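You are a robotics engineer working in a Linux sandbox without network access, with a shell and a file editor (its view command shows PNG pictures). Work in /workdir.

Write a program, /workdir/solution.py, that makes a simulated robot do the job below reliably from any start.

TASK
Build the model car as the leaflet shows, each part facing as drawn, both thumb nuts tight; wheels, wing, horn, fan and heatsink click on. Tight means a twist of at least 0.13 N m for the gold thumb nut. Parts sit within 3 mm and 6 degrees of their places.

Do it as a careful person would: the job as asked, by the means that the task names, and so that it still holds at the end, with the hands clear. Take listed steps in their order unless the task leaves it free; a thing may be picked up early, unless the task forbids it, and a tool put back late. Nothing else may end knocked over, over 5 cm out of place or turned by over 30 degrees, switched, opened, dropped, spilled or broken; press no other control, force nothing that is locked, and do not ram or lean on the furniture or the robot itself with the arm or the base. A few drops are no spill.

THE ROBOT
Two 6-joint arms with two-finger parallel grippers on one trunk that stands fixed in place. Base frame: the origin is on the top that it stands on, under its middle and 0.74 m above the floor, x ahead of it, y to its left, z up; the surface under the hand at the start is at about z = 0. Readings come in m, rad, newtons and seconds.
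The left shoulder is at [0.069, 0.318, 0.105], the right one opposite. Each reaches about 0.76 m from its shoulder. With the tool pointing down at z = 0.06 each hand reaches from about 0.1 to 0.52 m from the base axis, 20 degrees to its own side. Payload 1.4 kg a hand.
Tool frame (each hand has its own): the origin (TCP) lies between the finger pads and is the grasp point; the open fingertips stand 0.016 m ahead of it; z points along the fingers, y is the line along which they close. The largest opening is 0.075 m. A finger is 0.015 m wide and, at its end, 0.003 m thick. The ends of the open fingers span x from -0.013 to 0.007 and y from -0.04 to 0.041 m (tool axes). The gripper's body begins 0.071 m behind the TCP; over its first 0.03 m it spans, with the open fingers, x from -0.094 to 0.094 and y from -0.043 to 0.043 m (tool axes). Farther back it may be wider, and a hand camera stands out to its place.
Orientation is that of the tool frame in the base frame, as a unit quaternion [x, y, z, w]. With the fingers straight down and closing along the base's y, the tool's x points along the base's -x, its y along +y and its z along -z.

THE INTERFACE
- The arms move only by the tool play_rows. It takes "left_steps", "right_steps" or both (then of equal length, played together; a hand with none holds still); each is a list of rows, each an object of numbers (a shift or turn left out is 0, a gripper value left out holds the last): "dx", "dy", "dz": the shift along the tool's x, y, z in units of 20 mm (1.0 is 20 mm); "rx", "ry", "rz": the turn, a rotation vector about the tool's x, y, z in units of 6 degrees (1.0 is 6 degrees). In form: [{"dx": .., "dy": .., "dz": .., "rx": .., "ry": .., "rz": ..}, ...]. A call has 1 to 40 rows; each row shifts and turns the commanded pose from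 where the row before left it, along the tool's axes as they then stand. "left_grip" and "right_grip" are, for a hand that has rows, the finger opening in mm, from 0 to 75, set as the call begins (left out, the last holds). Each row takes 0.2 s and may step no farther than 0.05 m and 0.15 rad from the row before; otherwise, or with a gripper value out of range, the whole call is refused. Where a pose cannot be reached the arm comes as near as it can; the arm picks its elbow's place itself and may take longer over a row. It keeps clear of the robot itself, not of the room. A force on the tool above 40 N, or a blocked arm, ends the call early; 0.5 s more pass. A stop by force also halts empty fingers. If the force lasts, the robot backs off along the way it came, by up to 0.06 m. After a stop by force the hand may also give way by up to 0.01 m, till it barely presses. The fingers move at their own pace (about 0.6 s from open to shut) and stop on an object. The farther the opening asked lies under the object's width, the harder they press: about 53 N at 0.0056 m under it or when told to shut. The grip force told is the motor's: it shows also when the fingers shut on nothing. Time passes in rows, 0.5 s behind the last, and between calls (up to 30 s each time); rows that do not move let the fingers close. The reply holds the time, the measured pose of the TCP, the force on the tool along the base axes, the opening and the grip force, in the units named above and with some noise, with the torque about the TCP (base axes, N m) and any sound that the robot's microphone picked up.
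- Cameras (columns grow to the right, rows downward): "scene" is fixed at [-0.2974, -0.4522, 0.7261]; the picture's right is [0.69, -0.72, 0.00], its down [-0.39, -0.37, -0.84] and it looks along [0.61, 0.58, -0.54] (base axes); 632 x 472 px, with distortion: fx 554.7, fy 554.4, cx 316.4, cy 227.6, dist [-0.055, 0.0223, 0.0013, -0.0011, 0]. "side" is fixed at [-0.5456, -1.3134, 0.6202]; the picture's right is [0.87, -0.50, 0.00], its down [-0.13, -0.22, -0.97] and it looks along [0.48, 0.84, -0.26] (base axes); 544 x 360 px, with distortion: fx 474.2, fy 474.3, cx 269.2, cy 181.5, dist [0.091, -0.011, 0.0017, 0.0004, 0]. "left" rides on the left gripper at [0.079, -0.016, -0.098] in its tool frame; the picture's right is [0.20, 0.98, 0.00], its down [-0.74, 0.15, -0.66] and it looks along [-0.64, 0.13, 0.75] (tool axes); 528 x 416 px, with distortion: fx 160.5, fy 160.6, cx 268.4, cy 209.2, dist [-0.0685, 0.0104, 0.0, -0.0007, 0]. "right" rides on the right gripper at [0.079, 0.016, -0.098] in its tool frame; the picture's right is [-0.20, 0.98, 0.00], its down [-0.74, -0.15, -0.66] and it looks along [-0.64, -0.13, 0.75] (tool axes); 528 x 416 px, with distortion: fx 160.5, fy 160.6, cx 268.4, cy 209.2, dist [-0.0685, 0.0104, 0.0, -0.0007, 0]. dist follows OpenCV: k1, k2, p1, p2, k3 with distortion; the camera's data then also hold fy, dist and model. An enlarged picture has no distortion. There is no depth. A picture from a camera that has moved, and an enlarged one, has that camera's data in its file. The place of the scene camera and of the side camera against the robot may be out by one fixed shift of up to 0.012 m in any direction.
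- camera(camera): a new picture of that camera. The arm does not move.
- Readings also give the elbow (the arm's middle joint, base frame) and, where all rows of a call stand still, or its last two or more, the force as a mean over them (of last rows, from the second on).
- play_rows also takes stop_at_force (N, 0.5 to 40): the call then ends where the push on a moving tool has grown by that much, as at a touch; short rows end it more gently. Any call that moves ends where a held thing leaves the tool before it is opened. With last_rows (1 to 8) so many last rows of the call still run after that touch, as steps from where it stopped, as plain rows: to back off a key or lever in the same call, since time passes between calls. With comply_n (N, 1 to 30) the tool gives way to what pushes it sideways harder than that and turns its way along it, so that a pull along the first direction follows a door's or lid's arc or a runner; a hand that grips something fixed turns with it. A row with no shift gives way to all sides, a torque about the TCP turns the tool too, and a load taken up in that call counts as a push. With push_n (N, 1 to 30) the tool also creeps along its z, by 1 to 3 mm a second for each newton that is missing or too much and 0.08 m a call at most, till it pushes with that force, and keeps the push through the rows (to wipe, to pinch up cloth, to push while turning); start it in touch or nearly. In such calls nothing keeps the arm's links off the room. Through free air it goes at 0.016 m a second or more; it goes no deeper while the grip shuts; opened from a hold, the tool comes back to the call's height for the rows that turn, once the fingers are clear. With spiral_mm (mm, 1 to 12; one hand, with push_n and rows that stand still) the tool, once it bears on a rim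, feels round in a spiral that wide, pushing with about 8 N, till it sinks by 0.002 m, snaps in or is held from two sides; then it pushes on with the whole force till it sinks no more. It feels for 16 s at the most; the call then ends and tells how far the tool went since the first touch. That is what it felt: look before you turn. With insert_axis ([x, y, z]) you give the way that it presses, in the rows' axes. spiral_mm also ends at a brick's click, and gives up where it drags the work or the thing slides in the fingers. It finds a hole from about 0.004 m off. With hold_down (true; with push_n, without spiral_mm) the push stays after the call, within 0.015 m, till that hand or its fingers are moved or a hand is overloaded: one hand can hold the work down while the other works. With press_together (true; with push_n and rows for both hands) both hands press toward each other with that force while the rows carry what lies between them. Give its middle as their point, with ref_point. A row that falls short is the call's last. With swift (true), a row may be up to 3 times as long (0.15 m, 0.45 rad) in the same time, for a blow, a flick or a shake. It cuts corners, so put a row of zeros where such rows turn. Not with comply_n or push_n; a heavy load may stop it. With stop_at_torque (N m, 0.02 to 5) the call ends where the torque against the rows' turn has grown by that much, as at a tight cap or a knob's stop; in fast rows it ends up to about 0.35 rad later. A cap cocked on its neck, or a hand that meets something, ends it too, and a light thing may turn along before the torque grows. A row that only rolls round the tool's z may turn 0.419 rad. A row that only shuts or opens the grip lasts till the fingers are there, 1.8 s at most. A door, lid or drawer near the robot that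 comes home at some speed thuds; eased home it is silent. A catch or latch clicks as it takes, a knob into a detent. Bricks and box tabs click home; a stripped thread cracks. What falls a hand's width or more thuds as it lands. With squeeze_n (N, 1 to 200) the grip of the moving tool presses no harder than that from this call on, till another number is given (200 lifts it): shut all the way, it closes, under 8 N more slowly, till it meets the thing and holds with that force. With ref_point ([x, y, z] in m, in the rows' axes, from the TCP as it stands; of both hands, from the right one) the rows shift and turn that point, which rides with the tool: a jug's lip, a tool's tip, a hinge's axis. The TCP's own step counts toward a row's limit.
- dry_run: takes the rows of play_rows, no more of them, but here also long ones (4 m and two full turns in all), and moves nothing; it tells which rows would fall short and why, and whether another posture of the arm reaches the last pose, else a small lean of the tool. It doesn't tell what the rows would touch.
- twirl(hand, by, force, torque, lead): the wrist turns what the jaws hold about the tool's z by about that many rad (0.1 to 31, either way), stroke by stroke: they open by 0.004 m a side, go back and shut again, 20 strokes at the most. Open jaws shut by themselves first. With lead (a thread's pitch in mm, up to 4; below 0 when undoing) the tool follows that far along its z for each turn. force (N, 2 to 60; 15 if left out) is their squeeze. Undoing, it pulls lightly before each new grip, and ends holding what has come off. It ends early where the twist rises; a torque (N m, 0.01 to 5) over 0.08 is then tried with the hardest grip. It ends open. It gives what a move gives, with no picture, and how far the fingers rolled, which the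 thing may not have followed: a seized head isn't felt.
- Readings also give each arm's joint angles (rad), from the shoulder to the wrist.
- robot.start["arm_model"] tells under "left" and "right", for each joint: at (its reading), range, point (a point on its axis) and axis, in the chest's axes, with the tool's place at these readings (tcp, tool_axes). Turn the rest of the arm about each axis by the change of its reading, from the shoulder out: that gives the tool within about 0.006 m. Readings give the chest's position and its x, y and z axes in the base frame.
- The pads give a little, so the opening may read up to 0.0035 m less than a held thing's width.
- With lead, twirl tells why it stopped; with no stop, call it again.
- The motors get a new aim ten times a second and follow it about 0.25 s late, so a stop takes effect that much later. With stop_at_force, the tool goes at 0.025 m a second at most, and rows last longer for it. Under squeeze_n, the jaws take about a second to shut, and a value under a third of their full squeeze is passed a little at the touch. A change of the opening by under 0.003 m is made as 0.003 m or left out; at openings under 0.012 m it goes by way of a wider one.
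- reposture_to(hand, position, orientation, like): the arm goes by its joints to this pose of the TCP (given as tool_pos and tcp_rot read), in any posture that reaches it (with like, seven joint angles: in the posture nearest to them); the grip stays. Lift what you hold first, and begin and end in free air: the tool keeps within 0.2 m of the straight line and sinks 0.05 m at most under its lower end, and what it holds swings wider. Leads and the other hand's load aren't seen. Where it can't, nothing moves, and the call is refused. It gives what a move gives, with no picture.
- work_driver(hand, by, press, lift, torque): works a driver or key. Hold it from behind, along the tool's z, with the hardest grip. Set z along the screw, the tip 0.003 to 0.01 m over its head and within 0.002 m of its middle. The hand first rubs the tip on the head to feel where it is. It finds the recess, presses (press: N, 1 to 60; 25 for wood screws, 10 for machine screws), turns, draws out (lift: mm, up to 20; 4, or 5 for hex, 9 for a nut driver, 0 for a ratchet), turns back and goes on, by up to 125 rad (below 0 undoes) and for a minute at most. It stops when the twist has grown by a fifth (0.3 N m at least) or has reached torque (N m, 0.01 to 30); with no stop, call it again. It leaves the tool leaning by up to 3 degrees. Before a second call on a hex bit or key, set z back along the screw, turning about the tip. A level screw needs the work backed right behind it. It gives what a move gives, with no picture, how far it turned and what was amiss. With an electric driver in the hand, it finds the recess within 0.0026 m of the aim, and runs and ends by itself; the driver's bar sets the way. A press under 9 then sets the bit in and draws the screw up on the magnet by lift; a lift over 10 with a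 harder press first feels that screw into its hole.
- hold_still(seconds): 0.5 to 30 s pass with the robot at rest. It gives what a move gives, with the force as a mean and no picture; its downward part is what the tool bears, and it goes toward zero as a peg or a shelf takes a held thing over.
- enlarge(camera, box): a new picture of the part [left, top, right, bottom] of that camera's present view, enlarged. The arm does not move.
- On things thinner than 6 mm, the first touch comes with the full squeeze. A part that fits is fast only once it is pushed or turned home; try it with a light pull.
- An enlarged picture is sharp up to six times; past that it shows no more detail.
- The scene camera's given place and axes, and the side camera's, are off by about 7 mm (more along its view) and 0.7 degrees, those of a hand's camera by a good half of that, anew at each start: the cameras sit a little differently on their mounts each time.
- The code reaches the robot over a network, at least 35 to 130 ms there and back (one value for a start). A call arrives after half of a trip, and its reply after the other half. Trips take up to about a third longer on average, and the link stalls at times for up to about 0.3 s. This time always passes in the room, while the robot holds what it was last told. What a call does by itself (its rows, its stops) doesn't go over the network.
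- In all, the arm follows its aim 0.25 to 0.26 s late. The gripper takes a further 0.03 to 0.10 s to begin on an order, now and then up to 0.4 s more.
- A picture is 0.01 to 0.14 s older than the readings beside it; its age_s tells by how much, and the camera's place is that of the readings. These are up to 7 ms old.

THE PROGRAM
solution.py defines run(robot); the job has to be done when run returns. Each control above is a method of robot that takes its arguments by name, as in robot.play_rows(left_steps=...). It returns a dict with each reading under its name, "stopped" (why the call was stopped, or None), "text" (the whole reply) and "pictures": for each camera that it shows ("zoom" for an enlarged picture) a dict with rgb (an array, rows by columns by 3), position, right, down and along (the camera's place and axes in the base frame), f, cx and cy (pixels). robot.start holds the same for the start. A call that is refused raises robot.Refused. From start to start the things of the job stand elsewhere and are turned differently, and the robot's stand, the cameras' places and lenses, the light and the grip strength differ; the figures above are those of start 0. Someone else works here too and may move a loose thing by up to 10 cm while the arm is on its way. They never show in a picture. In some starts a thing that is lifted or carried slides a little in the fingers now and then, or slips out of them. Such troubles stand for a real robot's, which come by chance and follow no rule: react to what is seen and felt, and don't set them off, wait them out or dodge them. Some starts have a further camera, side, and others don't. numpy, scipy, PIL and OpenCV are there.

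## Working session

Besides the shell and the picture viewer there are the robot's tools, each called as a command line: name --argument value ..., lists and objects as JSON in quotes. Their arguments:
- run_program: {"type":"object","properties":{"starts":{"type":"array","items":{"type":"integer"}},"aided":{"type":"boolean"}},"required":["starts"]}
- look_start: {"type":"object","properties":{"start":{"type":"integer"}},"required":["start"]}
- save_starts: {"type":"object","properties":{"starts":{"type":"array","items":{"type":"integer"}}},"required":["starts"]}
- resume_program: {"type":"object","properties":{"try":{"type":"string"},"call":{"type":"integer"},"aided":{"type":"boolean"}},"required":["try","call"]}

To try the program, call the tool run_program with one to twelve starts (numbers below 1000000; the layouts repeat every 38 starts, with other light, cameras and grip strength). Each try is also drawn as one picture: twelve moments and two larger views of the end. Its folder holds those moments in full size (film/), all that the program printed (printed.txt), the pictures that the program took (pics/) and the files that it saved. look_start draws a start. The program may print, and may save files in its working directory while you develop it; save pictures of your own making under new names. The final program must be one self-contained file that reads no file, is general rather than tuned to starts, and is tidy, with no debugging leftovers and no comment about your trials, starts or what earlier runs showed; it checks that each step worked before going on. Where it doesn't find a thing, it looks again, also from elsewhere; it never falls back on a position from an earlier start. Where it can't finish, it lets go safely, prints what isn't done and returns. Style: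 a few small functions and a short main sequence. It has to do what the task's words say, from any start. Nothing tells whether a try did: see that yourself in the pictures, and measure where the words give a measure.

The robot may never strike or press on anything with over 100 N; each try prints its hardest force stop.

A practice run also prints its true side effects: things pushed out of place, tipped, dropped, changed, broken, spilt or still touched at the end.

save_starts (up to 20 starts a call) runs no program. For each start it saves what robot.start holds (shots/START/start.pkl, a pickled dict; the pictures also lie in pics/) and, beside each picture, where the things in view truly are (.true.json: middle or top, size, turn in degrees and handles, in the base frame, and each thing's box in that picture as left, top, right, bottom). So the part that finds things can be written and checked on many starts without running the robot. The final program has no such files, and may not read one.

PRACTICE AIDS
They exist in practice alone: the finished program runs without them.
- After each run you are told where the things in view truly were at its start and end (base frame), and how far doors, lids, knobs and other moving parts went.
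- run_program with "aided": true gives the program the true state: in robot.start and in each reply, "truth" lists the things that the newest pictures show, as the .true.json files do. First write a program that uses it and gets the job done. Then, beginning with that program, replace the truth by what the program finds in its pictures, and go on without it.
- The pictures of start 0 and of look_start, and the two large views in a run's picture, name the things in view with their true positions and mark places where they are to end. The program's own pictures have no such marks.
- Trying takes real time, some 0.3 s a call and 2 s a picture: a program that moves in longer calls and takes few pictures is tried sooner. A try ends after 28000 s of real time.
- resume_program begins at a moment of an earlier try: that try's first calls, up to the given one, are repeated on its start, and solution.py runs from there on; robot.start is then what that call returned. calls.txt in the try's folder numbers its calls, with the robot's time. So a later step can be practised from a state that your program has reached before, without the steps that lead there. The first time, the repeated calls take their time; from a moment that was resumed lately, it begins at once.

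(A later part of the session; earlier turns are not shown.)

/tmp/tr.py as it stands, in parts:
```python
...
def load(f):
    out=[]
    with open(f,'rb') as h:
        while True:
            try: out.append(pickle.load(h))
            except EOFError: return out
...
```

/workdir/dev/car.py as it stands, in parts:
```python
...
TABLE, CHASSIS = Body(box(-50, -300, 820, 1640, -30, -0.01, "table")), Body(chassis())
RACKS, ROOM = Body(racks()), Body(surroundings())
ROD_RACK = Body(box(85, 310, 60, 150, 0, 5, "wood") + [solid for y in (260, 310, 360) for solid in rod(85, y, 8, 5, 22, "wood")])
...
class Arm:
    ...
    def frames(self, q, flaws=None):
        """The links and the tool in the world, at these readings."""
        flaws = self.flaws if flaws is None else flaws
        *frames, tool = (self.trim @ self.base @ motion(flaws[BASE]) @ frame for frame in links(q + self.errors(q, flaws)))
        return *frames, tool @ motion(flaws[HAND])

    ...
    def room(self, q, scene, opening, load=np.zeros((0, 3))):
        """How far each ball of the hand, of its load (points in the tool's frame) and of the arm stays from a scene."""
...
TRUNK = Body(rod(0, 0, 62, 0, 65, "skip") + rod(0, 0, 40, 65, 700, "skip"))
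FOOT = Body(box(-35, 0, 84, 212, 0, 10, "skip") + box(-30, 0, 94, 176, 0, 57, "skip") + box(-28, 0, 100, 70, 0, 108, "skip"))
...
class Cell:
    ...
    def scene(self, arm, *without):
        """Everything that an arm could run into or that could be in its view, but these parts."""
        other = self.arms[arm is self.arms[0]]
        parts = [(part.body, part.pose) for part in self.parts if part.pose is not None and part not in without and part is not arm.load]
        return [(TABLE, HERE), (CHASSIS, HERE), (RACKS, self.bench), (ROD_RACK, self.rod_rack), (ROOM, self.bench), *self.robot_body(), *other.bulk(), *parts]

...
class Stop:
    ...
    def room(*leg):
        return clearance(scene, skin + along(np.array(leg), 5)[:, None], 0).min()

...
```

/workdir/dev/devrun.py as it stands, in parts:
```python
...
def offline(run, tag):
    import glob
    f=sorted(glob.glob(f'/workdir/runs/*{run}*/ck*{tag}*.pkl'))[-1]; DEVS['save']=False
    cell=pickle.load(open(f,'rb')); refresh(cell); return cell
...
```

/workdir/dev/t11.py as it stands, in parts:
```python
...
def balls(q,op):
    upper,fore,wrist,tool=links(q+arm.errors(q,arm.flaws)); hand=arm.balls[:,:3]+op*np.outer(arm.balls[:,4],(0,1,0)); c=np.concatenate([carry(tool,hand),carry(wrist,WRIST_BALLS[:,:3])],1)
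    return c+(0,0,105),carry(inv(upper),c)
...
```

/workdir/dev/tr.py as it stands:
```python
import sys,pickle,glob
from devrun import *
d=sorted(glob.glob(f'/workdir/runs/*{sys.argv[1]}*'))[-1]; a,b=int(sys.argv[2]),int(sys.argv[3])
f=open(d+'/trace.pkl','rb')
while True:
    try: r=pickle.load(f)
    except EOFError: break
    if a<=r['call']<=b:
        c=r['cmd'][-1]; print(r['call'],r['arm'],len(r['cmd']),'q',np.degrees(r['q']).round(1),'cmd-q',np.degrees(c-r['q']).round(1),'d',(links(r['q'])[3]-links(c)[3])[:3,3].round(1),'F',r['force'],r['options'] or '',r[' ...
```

View /tmp/a.png

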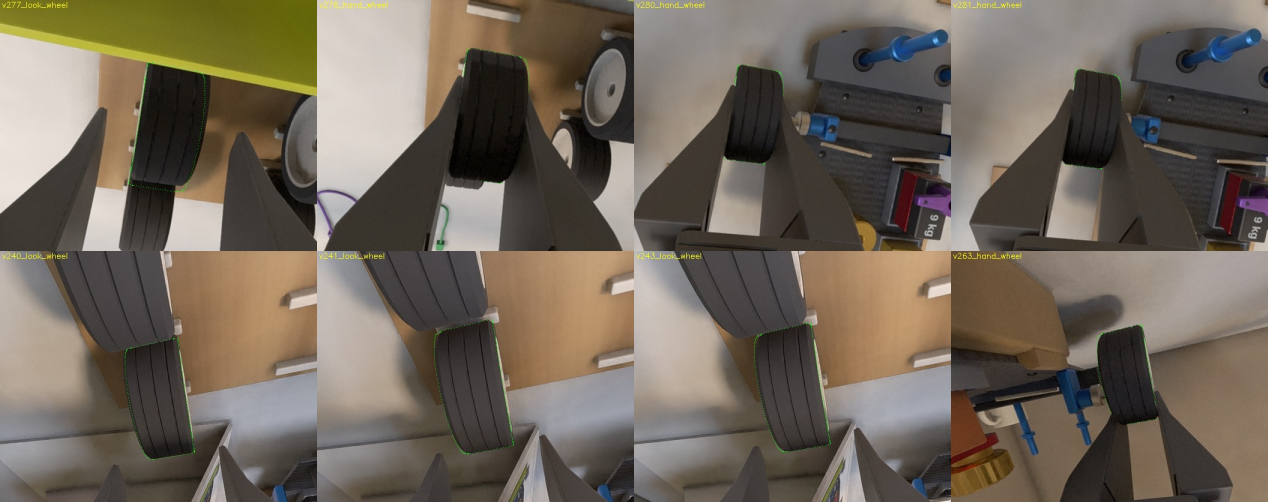

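```bash
cd /workdir/dev; cat > t33.py <<'F'
# nearest balls at some calls of a run
import sys,pickle,glob
from devrun import *
run=sys.argv[1]; d=sorted(glob.glob(f'/workdir/runs/*{run}*'))[-1]
f=open(d+'/trace.pkl','rb'); T={}
while True:
    try: r=pickle.load(f); T[r['call']]=r
    except EOFError: break
cks=sorted(glob.glob(d+'/ck*.pkl'))
names={id(TABLE):'TABLE',id(CHASSIS):'CHASSIS',id(RACKS):'RACKS',id(ROD_RACK):'ROD_RACK',id(ROOM):'ROOM',id(TRUNK):'TRUNK',id(FOOT):'FOOT'}
for c in map(int,sys.argv[2:]):
    ck=min(cks,key=lambda s:abs(int(s.split('/ck')[1][:4])-c)); cell=offline(run,ck.split('/ck')[1][:-4]); r=T[c]; arm=cell.arms[r['arm']=='right']; arm.load=None
    sc=cell.scene(arm); R=np.array([arm.room(r['q'],[e],49) for e in sc]); nf=arm.balls[:,4].nonzero()[0].size
    print(c,ck.split('/')[-1],'F',r['force'],'tool',arm.frames(r['q'])[3][:3,3],'q',np.degrees(r['q']).round())
    for b in [b for b in np.argsort(R.min(0)) if b>=nf][:3]+[np.argmin(R.min(0)[:nf])]:
        e=sc[R[:,b].argmin()]; print('    ',R[:,b].min().round(1),arm.balls[b,:4] if b<len(arm.balls) else b,names.get(id(e[0]),getattr(e[0],'name','other')),e[1][:3,3].round())
F
python3 t33.py 046_start137 1409 1415 1422 1479; python3 t33.py 046_start144 1464 1466 1670 1674; python3 tr.py 046_start137 1416 1422 | cut -c1-170
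```

```text
1409 ck1402_done_wheel.pkl F [9.5, -2.1, 4.8] tool [ 130.02 -284.9    82.71] q [  2.  45.  51.  82. -25. -89.]
     20.0 [-83. -32. -74.  18.] TABLE [0. 0. 0.]
     20.0 [-83.   0. -74.  18.] TABLE [0. 0. 0.]
     20.0 [-83.  32. -74.  18.] TABLE [0. 0. 0.]
     12.2 [ 5.25  1.51 14.4   1.67] wheel [ 118. -291.   34.]
1415 ck1422_trouble.pkl F [3.2, -2.5, 4.8] tool [ 129.48 -276.27   74.64] q [  4.  45.  53.  80. -22. -87.]
     20.0 [-83. -32. -74.  18.] TABLE [0. 0. 0.]
     20.0 [-83.   0. -74.  18.] TABLE [0. 0. 0.]
     20.0 [-83.  32. -74.  18.] TABLE [0. 0. 0.]
     11.2 [ 5.25 -1.51 14.4   1.67] wheel [ 118. -288.   33.]
1422 ck1422_trouble.pkl F [9.1, -1.0, 5.1] tool [ 129.24 -277.08   69.61] q [  4.  44.  56.  77. -22. -87.]
     20.0 [-83. -32. -74.  18.] TABLE [0. 0. 0.]
     20.0 [-83.   0. -74.  18.] TABLE [0. 0. 0.]
     20.0 [-83.  32. -74.  18.] TABLE [0. 0. 0.]
     11.0 [ 5.25 -1.51 14.4   1.67] wheel [ 118. -288.   33.]
1479 ck1479_trouble.pkl F [-1.0, -0.4, 3.3] tool [ 131.78 -272.53   57.95] q [  5.  43.  59.  73. -19. -85.]
     20.0 [-83. -32. -74.  18.] TABLE [0. 0. 0.]
     20.0 [-83.   0. -74.  18.] TABLE [0. 0. 0.]
     20.0 [-83.  32. -74.  18.] TABLE [0. 0. 0.]
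     10.2 [ 5.25  1.51 14.4   1.67] wheel [ 118. -289.   34.]
1464 ck1467_trouble.pkl F [0.9, -0.5, 0.7] tool [  51.43 -312.8    47.27] q [ -10.   28.   86.   69.   -9. -102.]
     15.0 [-83. -32. -74.  18.] wing [   0. -188.   95.]
     18.6 [-83.   0. -74.  18.] wing [   0. -188.   95.]
     18.8 [-83.  32. -74.  18.] wing [   0. -188.   95.]
     11.0 [-17.18  -3.27  -3.     3.58] wheel [  64. -290.   33.]
1466 ck1467_trouble.pkl F [-3.6, 0.6, -3.6] tool [  50.2  -313.6    83.49] q [ -10.   27.   79.   77.   -9. -102.]
     20.0 [-83. -32. -74.  18.] TABLE [0. 0. 0.]
     20.0 [-83.   0. -74.  18.] TABLE [0. 0. 0.]
     20.0 [-83.  32. -74.  18.] TABLE [0. 0. 0.]
     13.0 [-0.94 -1.51 14.4   1.67] wheel [  64. -290.   33.]
1670 ck1675_trouble.pkl F [0.9, 0.5, 1.7] tool [ 131.94 -267.29   36.89] q [  2.  47.  59.  75.   3. -91.]
     5.8 75 ROOM [0. 0. 0.]
     9.2 [-57.  32. -74.  18.] wing [   0. -188.   95.]
     9.2 [-83.  32. -74.  18.] wing [   0. -188.   95.]
     11.2 [ 3.12  3.27 -3.    3.58] wheel [ 119. -290.   33.]
1674 ck1675_trouble.pkl F [-4.7, -1.0, -1.1] tool [ 131.18 -266.52   69.69] q [  2.  48.  50.  84.   3. -91.]
     17.8 [-83.  32. -74.  18.] wing [   0. -188.   95.]
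     18.5 75 ROOM [0. 0. 0.]
     18.7 [-57.  32. -74.  18.] wing [   0. -188.   95.]
     9.5 [-54.    13.34 -50.    11.78] wing [   0. -188.   95.]
1416 right 1 q [  4.3  45.1  52.7  80.3 -21.8 -87. ] cmd-q [ 0.4  1.1 -0.  -0.6  0.4  0.4] d [-1.5 -2.2  8.5] F [-12.5, -0.1, -1.4]  
1417 right 1 q [  4.3  45.1  52.7  80.3 -21.8 -87. ] cmd-q [ 0.4  1.2 -0.  -0.8  0.3  0.4] d [-2.1 -2.3  8.9] F [-0.7, -1.7, 2.0]  
1419 right 1 q [  3.9  44.6  53.7  79.5 -22.3 -87.1] cmd-q [ 0.1  0.4  0.4 -1.   0.4  0.2] d [-2.6  0.4  4.7] F [1.0, 0.2, 0.6]  
1420 right 1 q [  3.7  44.4  54.1  79.  -22.1 -87.1] cmd-q [-0.1  0.1  0.7 -1.   0.2  0. ] d [-1.5  1.5  3.7] F [9.1, 0.5, 4.0]  
1421 right 1 q [  3.6  44.3  54.6  78.8 -22.2 -87.2] cmd-q [-0.2 -0.   0.5 -0.7  0.2  0. ] d [-1.6  2.   1.8] F [5.1, 0.1, 2.1]  
1422 right 2 q [  3.8  43.6  56.2  77.4 -22.3 -87.1] cmd-q [ 0.4  0.4  0.6 -0.9  0.1  0.5] d [-0.5 -3.   5.3] F [9.1, -1.0, 5.1]  
```

```bash
cd /workdir; for d in runs/*; do [ -f $d/log.txt ] && grep -H "slipped out\|held thing left\|thud" $d/log.txt | sed 's#runs/##; s#/log.txt:# #; s/ t[0-9]* c[0-9]*\]/]/; s/  */ /g; s/; the commanded pose.*//' | cut -c1-150; done | head -50; for d in runs/*; do [ -f $d/log.txt ] && echo $(basename $d) $(grep -c "gripped" $d/log.txt); done | awk '{n+=$2; if($2>8)m++} END{print n" grips; runs>8:",m}'
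```

```text
030_start0 [703] NOTE left stopped in row 1 (left hand): the held thing left the tool
040_start58 [342] NOTE left stopped in row 5 (left hand): the held thing left the tool
040_start58 [342] TROUBLE the fan has slipped out of the fingers
040_start59 [500] TROUBLE the heatsink has slipped out of the fingers
045_start116 [390] NOTE left stopped in row 4 (left hand): the held thing left the tool
045_start116 [390] TROUBLE the battery has slipped out of the fingers
045_start116 [933] NOTE right stopped in row 31 (right hand): the held thing left the tool
045_start116 [1056] NOTE left None ['heard: thud'] F [-6.4, 6.2, -4.0]
045_start122 [164] NOTE left stopped in row 11 (left hand): the held thing left the tool
045_start122 [164] TROUBLE the wing has slipped out of the fingers
045_start130 [917] NOTE left stopped in row 20 (left hand): the held thing left the tool
046_start144 [1191] NOTE right stopped in row 27 (right hand): the held thing left the tool
046_start145 [1127] NOTE right None ['heard: thud, thud'] F [0.6, 2.3, -6.5]
046_start145 [1160] NOTE right None ['heard: thud, thud'] F [0.3, -0.4, 1.9]
511 grips; runs>8: 23
```

```bash
cd /workdir/dev; wc -l src/*; cat src/50_arm*
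```

```text
   210 src/10_geometry.py
    32 src/20_kinematics.py
   159 src/30_models.py
   174 src/40_vision.py
    23 src/45_dev.py
   309 src/50_arm.py
   205 src/60_cell.py
   135 src/70_survey.py
   222 src/80_plan.py
   632 src/90_handle.py
  2101 total
# ---------------------------------------------------------------- the arms

FINGER = [(16, -1, 7, -0.2, 2.9), (-7.2, -24.5, 6, 0.3, 7.1), (-55.6, -69, 7.8, 3.9, 25.3)]  # z, x from, x to, y from, y to
PALM = box(-44, 0, 104, 118, -86, -56, "skip") + rod(-44, 0, 32, -185, -86, "skip")
WRIST_BALLS = np.array([(-65, 0, 0, 46), (0, 0, -20, 42), (-40, 0, -60, 46), (0, 0, -74, 48)])
FORE_BALLS = np.array([(0, 0, 0, 55), (-35, 0, 45, 55), (-25, 0, 100, 48), (-15, 0, 150, 45), (-8, 0, 200, 45)])
UPPER_BALLS = np.array([(0, 0, 150, 45), (0, 0, 210, 48)])
HOME = np.array([0, -0.6, 1.3, 1.15, 0, 0])
FLAWS = np.r_[25, 20, 10, rad([0.6, 1, 1.5]), 1.5, 1, 2.5, rad([0.5] * 3), rad([0.7, 0.7, 4, 0.8, 2.5]), rad([0.3, 0.2, 0.3, 0.3])]
BASE, HAND, OFFSETS, SAGGING = slice(0, 6), slice(6, 12), slice(12, 17), slice(17, 21)
STIFFNESS = np.array([80, 80, 80, 10, 10, 10])  # N m/rad
DRAG = np.array([2, 6, 4.5, 5, 3.5, 3]) / 1000  # how far friction keeps each joint behind its command
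SAG, PLAY, JITTER = rad([0.45, 0.05, 0.3, -0.4]), rad(0.12), spread(0.3, 0.3, 0.3, 0.08, 0.08, 0.08)


def fingers(opening, paint="skip"):
    rings = [np.array([(x0, y0, z), (x1, y0, z), (x1, y1, z), (x0, y1, z)]) + (0, opening / 2, 0) for z, x0, x1, y0, y1 in FINGER]
    return [Solid(a * (1, side, 1), b * (1, side, 1), paint) for a, b in zip(rings, rings[1:]) for side in (1, -1)]


def hand_balls():
    """Balls that fill the hand: x, y, z, radius, and how each follows the opening."""
    balls = []
    for z in 14.4, 10, 4, -3, -12, -23, -36, -50:
        x0, x1, y0, y1 = (np.interp(-z, -np.array(FINGER)[:, 0], np.array(FINGER)[:, k]) for k in range(1, 5))
        radius = (y1 - y0) / 2
        for x in np.linspace(x0 + radius, x1 - radius, 2 + int((x1 - x0) / (3 * radius + 3))):
            balls += [(x, side * (y0 + radius), z, radius + 0.03 * (14 - z), side / 2) for side in (1, -1)]
    balls += [(x, y, -74, 18, 0) for x in (-83, -57, -32, -7) for y in (-32, 0, 32)]
    balls += [(-44, 0, z, 35, 0) for z in (-105, -140)] + [(83, 0, -103, 22, 0), (50, 0, -118, 19, 0), (15, 0, -118, 19, 0)]
    return np.array(balls)


HAND_BALLS = hand_balls()


def hand_at(opening, balls=HAND_BALLS):
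    return balls[:, :3] + np.multiply.outer(opening, np.outer(balls[:, 4], (0, 1, 0)))


def camera_pose(data):
    pose = shift(*1000 * np.asarray(data["position"]))
    pose[:3, :3] = Rotation.from_matrix(np.c_[data["right"], data["down"], data["along"]]).as_matrix()
    return pose


LIMBS = [Body(solids) for solids in (box(0, 0, 100, 100, -40, UPPER + 50, "skip"), box(-20, 0, 130, 100, -50, FORE + 45, "skip"),
                                     box(-30, 0, 160, 90, -120, 45, "skip"), PALM + fingers(20) + box(50, 0, 110, 70, -135, -80, "skip"))]


class Arm:
    """One arm. Its readings are off, so it keeps a model of its flaws that it learns from pictures of the chassis."""

    def __init__(self, robot, name):
        self.robot, self.name, self.sign = robot, name, np.array([-1, 1, 1, 1, -1, -1] if name == "left" else [1] * 6)
        axes = 1000 * (np.array(robot.start["arm_model"][name]["point"]) + robot.start["chest position"])
        self.foot = self.base = shift(*axes[0, :2], axes[1, 2])
        self.trim, self.holding, self.snapped, self.held, self.felt = HERE, None, False, 0.0, None
        self.q, self.slack, self.load, self.grasp, self.shunned = np.zeros(6), 0.0, None, None, []
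        self.take(robot.start)
        self.command, self.opening = self.reading, self.width
        self.mount = inv(self.foot @ self.reading) @ camera_pose(robot.start["pictures"][name])
        self.lens = {key: value for key, value in robot.start["pictures"][name].items()}
        self.flaws, self.doubt, self.sightings = np.zeros(len(FLAWS)), np.diag(FLAWS ** 2), []
        self.belief = self.flaws, inv(self.doubt)
        self.balls = HAND_BALLS.copy()
        self.balls[-3:, 1] = self.mount[1, 3] * np.array([1, 0.6, 0.3])

    def take(self, reply):
        """Takes over the readings of a reply."""
        angles = (np.array(reply[self.name + "_joint angles"])[[0, 1, 3, 4, 5, 6]] - [0, 0, 0, 0, np.pi / 2, 0]) * self.sign
        self.reading = links(angles)[3]
        self.reading[:3, 3] = 1000 * np.array(reply[self.name + "_tool_pos"]) - self.foot[:3, 3]
        q = solve(self.reading)
        q = q if np.abs(q - angles).max() < 0.004 else angles
        self.slack, self.q = np.clip(self.slack - (q[0] - self.q[0]), -PLAY, PLAY), q
        self.reply, self.width = reply, 1000 * reply[self.name + "_width"]
        for sound in re.findall(r"\b(snap|pop)\b", reply.get("text", "")):
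            self.snapped = sound == "snap"

    # ---- where things truly are

    @staticmethod
    def errors(q, flaws):
        """True joint angles less their readings: fixed offsets, and the sag under the arm's weight."""
        upper, fore, wrist, tool = links(q)
        elbow, heel, hand = (norm(frame[..., :2, 3], axis=-1) for frame in (fore, wrist @ shift(z=-WRIST), tool @ shift(-44, 0, -90)))
        loads = np.stack([(hand + 0.8 * heel + 0.8 * elbow) / 1000, (hand + 0.8 * heel - 1.8 * elbow) / 500, (hand - heel) / 150,
                          np.sin(q[..., 4])], -1)
        return np.r_[0, flaws[OFFSETS]] + loads * (SAG + flaws[SAGGING]) @ np.eye(4, 6, 1)

    def frames(self, q, flaws=None):
        """The links and the tool in the world, at these readings."""
        flaws = self.flaws if flaws is None else flaws
        *frames, tool = (self.trim @ self.base @ motion(flaws[BASE]) @ frame for frame in links(q + self.errors(q, flaws)))
        return *frames, tool @ motion(flaws[HAND])

    def joints(self, tool, margin=0.01):
        """The readings at which the tool is truly at these poses; NaN where it can't get."""
        true = solve(inv(self.trim @ self.base @ motion(self.flaws[BASE])) @ tool @ inv(motion(self.flaws[HAND])))
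        q = true - self.errors(true - np.r_[0, self.flaws[OFFSETS]], self.flaws)
        return np.where(((q > LOWEST + margin) & (q < HIGHEST - margin)).all(-1, keepdims=True), q, np.nan)

    def nearest(self, tool):
        """The readings that bring the tool to a pose or, if that is just out of reach, close to it."""
        q = self.joints(tool, -0.25)
        if not np.isnan(q[0]):
            found = least_squares(lambda q: step_of(inv(tool) @ self.frames(q)[3]) * (1, 1, 1, 50, 50, 50),
                                  np.clip(q, LOWEST + 0.011, HIGHEST - 0.011), bounds=(LOWEST + 0.01, HIGHEST - 0.01), max_nfev=8)
            if norm(found.fun) < 6:
                return found.x
        raise Trouble(f"the {self.name} arm can't reach that far")

    @property
    def posture(self):
        return self.q + [self.slack, 0, 0, 0, 0, 0]

    @property
    def tool(self):
        return self.frames(self.posture)[3]

    def sensitivity(self, q):
        """How each flaw moves the camera, in the world's axes."""
        back = inv(self.frames(q)[3])
        return np.stack([step_of(self.frames(q, self.flaws + 1e-4 * probe)[3] @ back) / 1e-4 for probe in np.eye(len(FLAWS))], -1)

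    def camera_doubt(self):
        slopes, to_world = self.sensitivity(self.posture), adjoint(self.tool @ self.mount)
        return slopes @ self.doubt @ slopes.T + to_world @ JITTER @ to_world.T

    def learn(self, camera, told):
        """Adds where a picture shows the camera to be, and fits the flaws to all such pictures."""
        self.trim, to_world = HERE, adjoint(camera)
        self.sightings.append((self.posture, camera, inv(inv(told + 1e-9 * np.eye(6)) + to_world @ JITTER @ to_world.T)))
        postures, cameras, trusts = (np.array(column) for column in zip(*self.sightings))
        slopes, (believed, trust) = self.sensitivity(postures), self.belief
        for round_ in range(4):
            misses = step_of(cameras @ inv(self.frames(postures)[3] @ self.mount))
            weights = trusts / (1 + np.einsum("ni,nij,nj->n", misses, trusts, misses) / 12 * (round_ > 0))[:, None, None]
            weighted = slopes.swapaxes(1, 2) @ weights
            self.doubt = inv((weighted @ slopes).sum(0) + trust)
            self.flaws = self.flaws + self.doubt @ (np.einsum("nij,nj->i", weighted, misses) - trust @ (self.flaws - believed))
        self.trim = camera @ inv(self.tool @ self.mount)

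    def allow_for_play(self, times=1):
        """Sums up the pictures so far, and allows that the chassis has since shifted on its stand."""
        into_base = adjoint(inv(self.base))
        self.doubt[BASE, BASE] += times ** 2 * into_base @ spread(0.7, 1.2, 0, 0, 0, 0.25) @ into_base.T
        self.belief, self.sightings = (self.flaws, inv(self.doubt)), []

    def room(self, q, scene, opening, load=np.zeros((0, 3))):
        """How far each ball of the hand, of its load (points in the tool's frame) and of the arm stays from a scene."""
        upper, fore, wrist, tool = self.frames(q)
        groups = [(tool, hand_at(opening, self.balls), self.balls[:, 3]), (tool, load, np.full(load.shape[-2], 0.5))]
        groups += [(frame, balls[:, :3], balls[:, 3]) for frame, balls in ((wrist, WRIST_BALLS), (fore, FORE_BALLS), (upper, UPPER_BALLS))]
        centres = np.concatenate([carry(frame, points) for frame, points, _ in groups], -2)
        radii, held = np.concatenate([radii for _, _, radii in groups]), len(self.balls) + load.shape[-2]
        room = clearance(scene, centres, radii)
        local = carry(inv(upper), centres[..., :held, :])
        local[..., 2] -= np.clip(local[..., 2], 0, UPPER)
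        room[..., :held] = np.minimum(room[..., :held], norm(local, axis=-1) - radii[:held] - np.where(radii[:held] < 15, 56, 44))
        return room

    def cargo(self):
        return carry(inv(self.grasp), self.load.skin) if self.load else np.zeros((0, 3))

    def bulk(self):
        """The arm where it rests while the other one works."""
        return zip(LIMBS, self.frames(HOME if self.holding is None else self.holding))

    def hand(self):
        """What the hand hides from its own camera."""
        return Body(fingers(self.width) + PALM), self.tool

    # ---- moving

    def rows(self, poses):
        steps = step_of(inv(np.r_[[self.command], poses[:-1]]) @ poses) / np.repeat([20, rad(6)], 3)
        return {self.name + "_steps": [dict(zip(("dx", "dy", "dz", "rx", "ry", "rz"), map(float, step))) for step in steps]}

    def allows(self, tool):
        """Whether the robot's own guard lets the hand come to a pose."""
        q = self.joints(tool)
        above = np.r_[q[0], HOME[1:]]
        postures = np.r_[np.linspace(self.q, above, 9)[1:], np.linspace(above, q, 9)[1:]]
        return "last pose" not in self.robot.dry_run(**self.rows(links(postures)[3]))["text"]

    def play(self, postures, grip=None, **options):
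        """Plays rows through these readings. Tells whether they all ran."""
        poses = links(np.array(postures))[3] if len(postures) else self.command[None]
        if grip is not None:
            self.opening = options[self.name + "_grip"] = float(np.clip(grip, 0, 75))
        for chunk in np.array_split(poses, 1 + (len(poses) - 1) // 40):
            before = self.q  #DEV
            self.take(self.robot.play_rows(**self.rows(chunk), **options))
            self.command = chunk[-1]
            note_reply(self, options, before, chunk)  #DEV
            halted = self.reply["stopped"] or "out of reach" in self.reply["text"]
            if halted:
                self.command = self.reading
            if self.load and self.width < self.held / 2:
                part, self.load = self.load, None
                part.lose(self.tool[:3, 3])
                raise Trouble(f"the {part.name} has slipped out of the fingers")
            if halted:
                return False
        return True

    def through(self, corners):
        """Postures, a row apart, that lead by the joints from the command through these corners."""
        postures, last = [], solve(self.command)
        for corner in corners:
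            samples = links(np.linspace(last, corner, 11))[3]
            far, turned = gap(samples[:-1], samples[1:])
            count = 1 + int(10 * max(far.max() / 32, turned.max() / 7.5))
            postures += [*np.linspace(last, corner, count + 1)[1:], corner]
            last = corner
        return postures

    def swing(self, corners, grip=None):
        self.trim = HERE
        if not self.play(self.through(corners)[:-1], grip):
            raise Trouble(f"the {self.name} arm was stopped on its way")
        self.restate(self.command)

    def loaded(self, q, spot, force):
        """The command at which the soft joints, held at a posture, press a spot of the tool's frame with just that force."""
        points = carry(self.frames(q + np.eye(7, 6, -1) / 1000)[3], [spot])[:, 0]
        return np.clip(q + (points[1:] - points[0]) @ force / STIFFNESS, LOWEST + 0.01, HIGHEST - 0.01)

    def bear(self, point, force):
        return self.play(self.through([self.loaded(self.q, carry(inv(self.tool), [point])[0], force)]))

    def restate(self, command):
        """Gives a pose close by outright: rows only add to the last command, and a push or a stop shifts that."""
        pose = self.foot @ command
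        try:
            self.take(self.robot.reposture_to(hand=self.name, position=list(pose[:3, 3] / 1000), like=self.reply[self.name + "_joint angles"],
                                              orientation=list(Rotation.from_matrix(pose[:3, :3]).as_quat())))
            self.command = command
        except self.robot.Refused as refusal:
            log("  REFUSED", refusal)  #DEV
            self.command = self.reading

    def steps(self, goal, pace):
        """Poses of the tool along a straight line to a goal."""
        start = self.tool
        far, turned = gap(start, goal)
        return start @ motion(np.linspace(0, step_of(inv(start) @ goal), 2 + int(max(far / pace, turned / 4)))[1:])

    def line(self, goal, pace):
        tools = self.steps(goal, pace)
        return np.array([self.nearest(tool) if np.isnan(q[0]) else q for tool, q in zip(tools, self.joints(tools))])

    def slide(self, goal, pace=10.0, **options):
        postures = self.line(goal, pace)
        return self.play(postures + DRAG * np.clip((postures[-1] - self.q) / 0.004, -1, 1), **options)

    def settle(self, goal, within=0.5, tries=8, free=(0, 0, 1)):
        """Nudges the command till the joints' friction has let the tool come to a pose; along one way it may be further off."""
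        for _ in range(tries):
            miss = (self.tool - goal)[:3, 3]
            note_settle(self, goal)  #DEV
            if norm(miss - 0.6 * (miss @ free) * np.array(free)) < within and gap(self.tool, goal)[1] < 0.6 + within:
                return
            target = self.line(goal, 100)[-1]
            if not self.play([target + 0.7 * (solve(self.command) - target) + 0.7 * np.clip(target - self.posture, -0.02, 0.02)]):
                return

    def ease(self, goal, pace=9.0):
        """Goes to a pose by stages, so that the hand doesn't stray, nor press on if something is in its way."""
        for tool in self.steps(goal, pace):
            self.slide(tool, 4.5)
            if gap(self.tool, tool)[0] > 3.5: log("    ease", (self.tool - tool)[:3, 3])  #DEV
            if gap(self.tool, tool)[0] > (10 if self.load else 5.5):
                raise Trouble(f"something is in the way of the {self.name} hand")
            self.settle(tool, 1.2, 2, (0, 0, 0))

    def grip(self, opening, **options):
        self.play([], opening, **options)

    # ---- seeing

    def picture(self, point=None, radius=None):
        """A picture from the hand; with a point, an enlarged one of the ball round it."""
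        camera = self.tool @ self.mount
        if point is None:
            return Picture(self.robot.camera(camera=self.name)["pictures"][self.name], camera)
        wide = Picture(self.lens, camera)
        corners = wide.pixels(point + radius * unit(np.array(list(itertools.product((-1, 0, 1), repeat=3)))))
        zoom = np.clip((wide.size / np.ptp(corners, axis=0)).min(), 1.1, 5)
        corner = np.clip((corners.min(0) + corners.max(0) - wide.size / zoom) / 2, 0, wide.size - wide.size / zoom)
        frame = [int(value) for value in np.r_[corner, corner + wide.size / zoom]]
        return Picture(self.robot.enlarge(camera=self.name, box=frame)["pictures"]["zoom"], camera)

    def find_fingers(self):
        """Corrects the camera's place on the hand by where it sees the open fingers."""
        picture, body = self.picture(carry(self.tool, [(0, 0, -4)])[0], 42), Body(fingers(self.width, "black"))
        backdrop = (Body(box(0, 0, 2000, 2000, 200, 210, "table")), self.tool)
        guesses = [fit(picture, body, self.tool @ shift(*offset), spread(5, 5, 5, 0.03, 0.03, 0.03), [backdrop], (4, 2))[0]
                   for offset in np.r_[5 * np.eye(3), -5 * np.eye(3)]]
        pose, _, share = max((fit(picture, body, guess, spread(2, 2, 2, 0.2, 0.2, 0.2), [backdrop], (1, 1)) for guess in guesses),
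                             key=lambda result: result[2])
        log("fingers", self.name, share, step_of(inv(self.tool) @ pose) * DEG); show("fingers", picture, body, pose, [backdrop])  #DEV
        if share > 0.4:
            self.mount = inv(pose) @ picture.pose
        return share > 0.4
```

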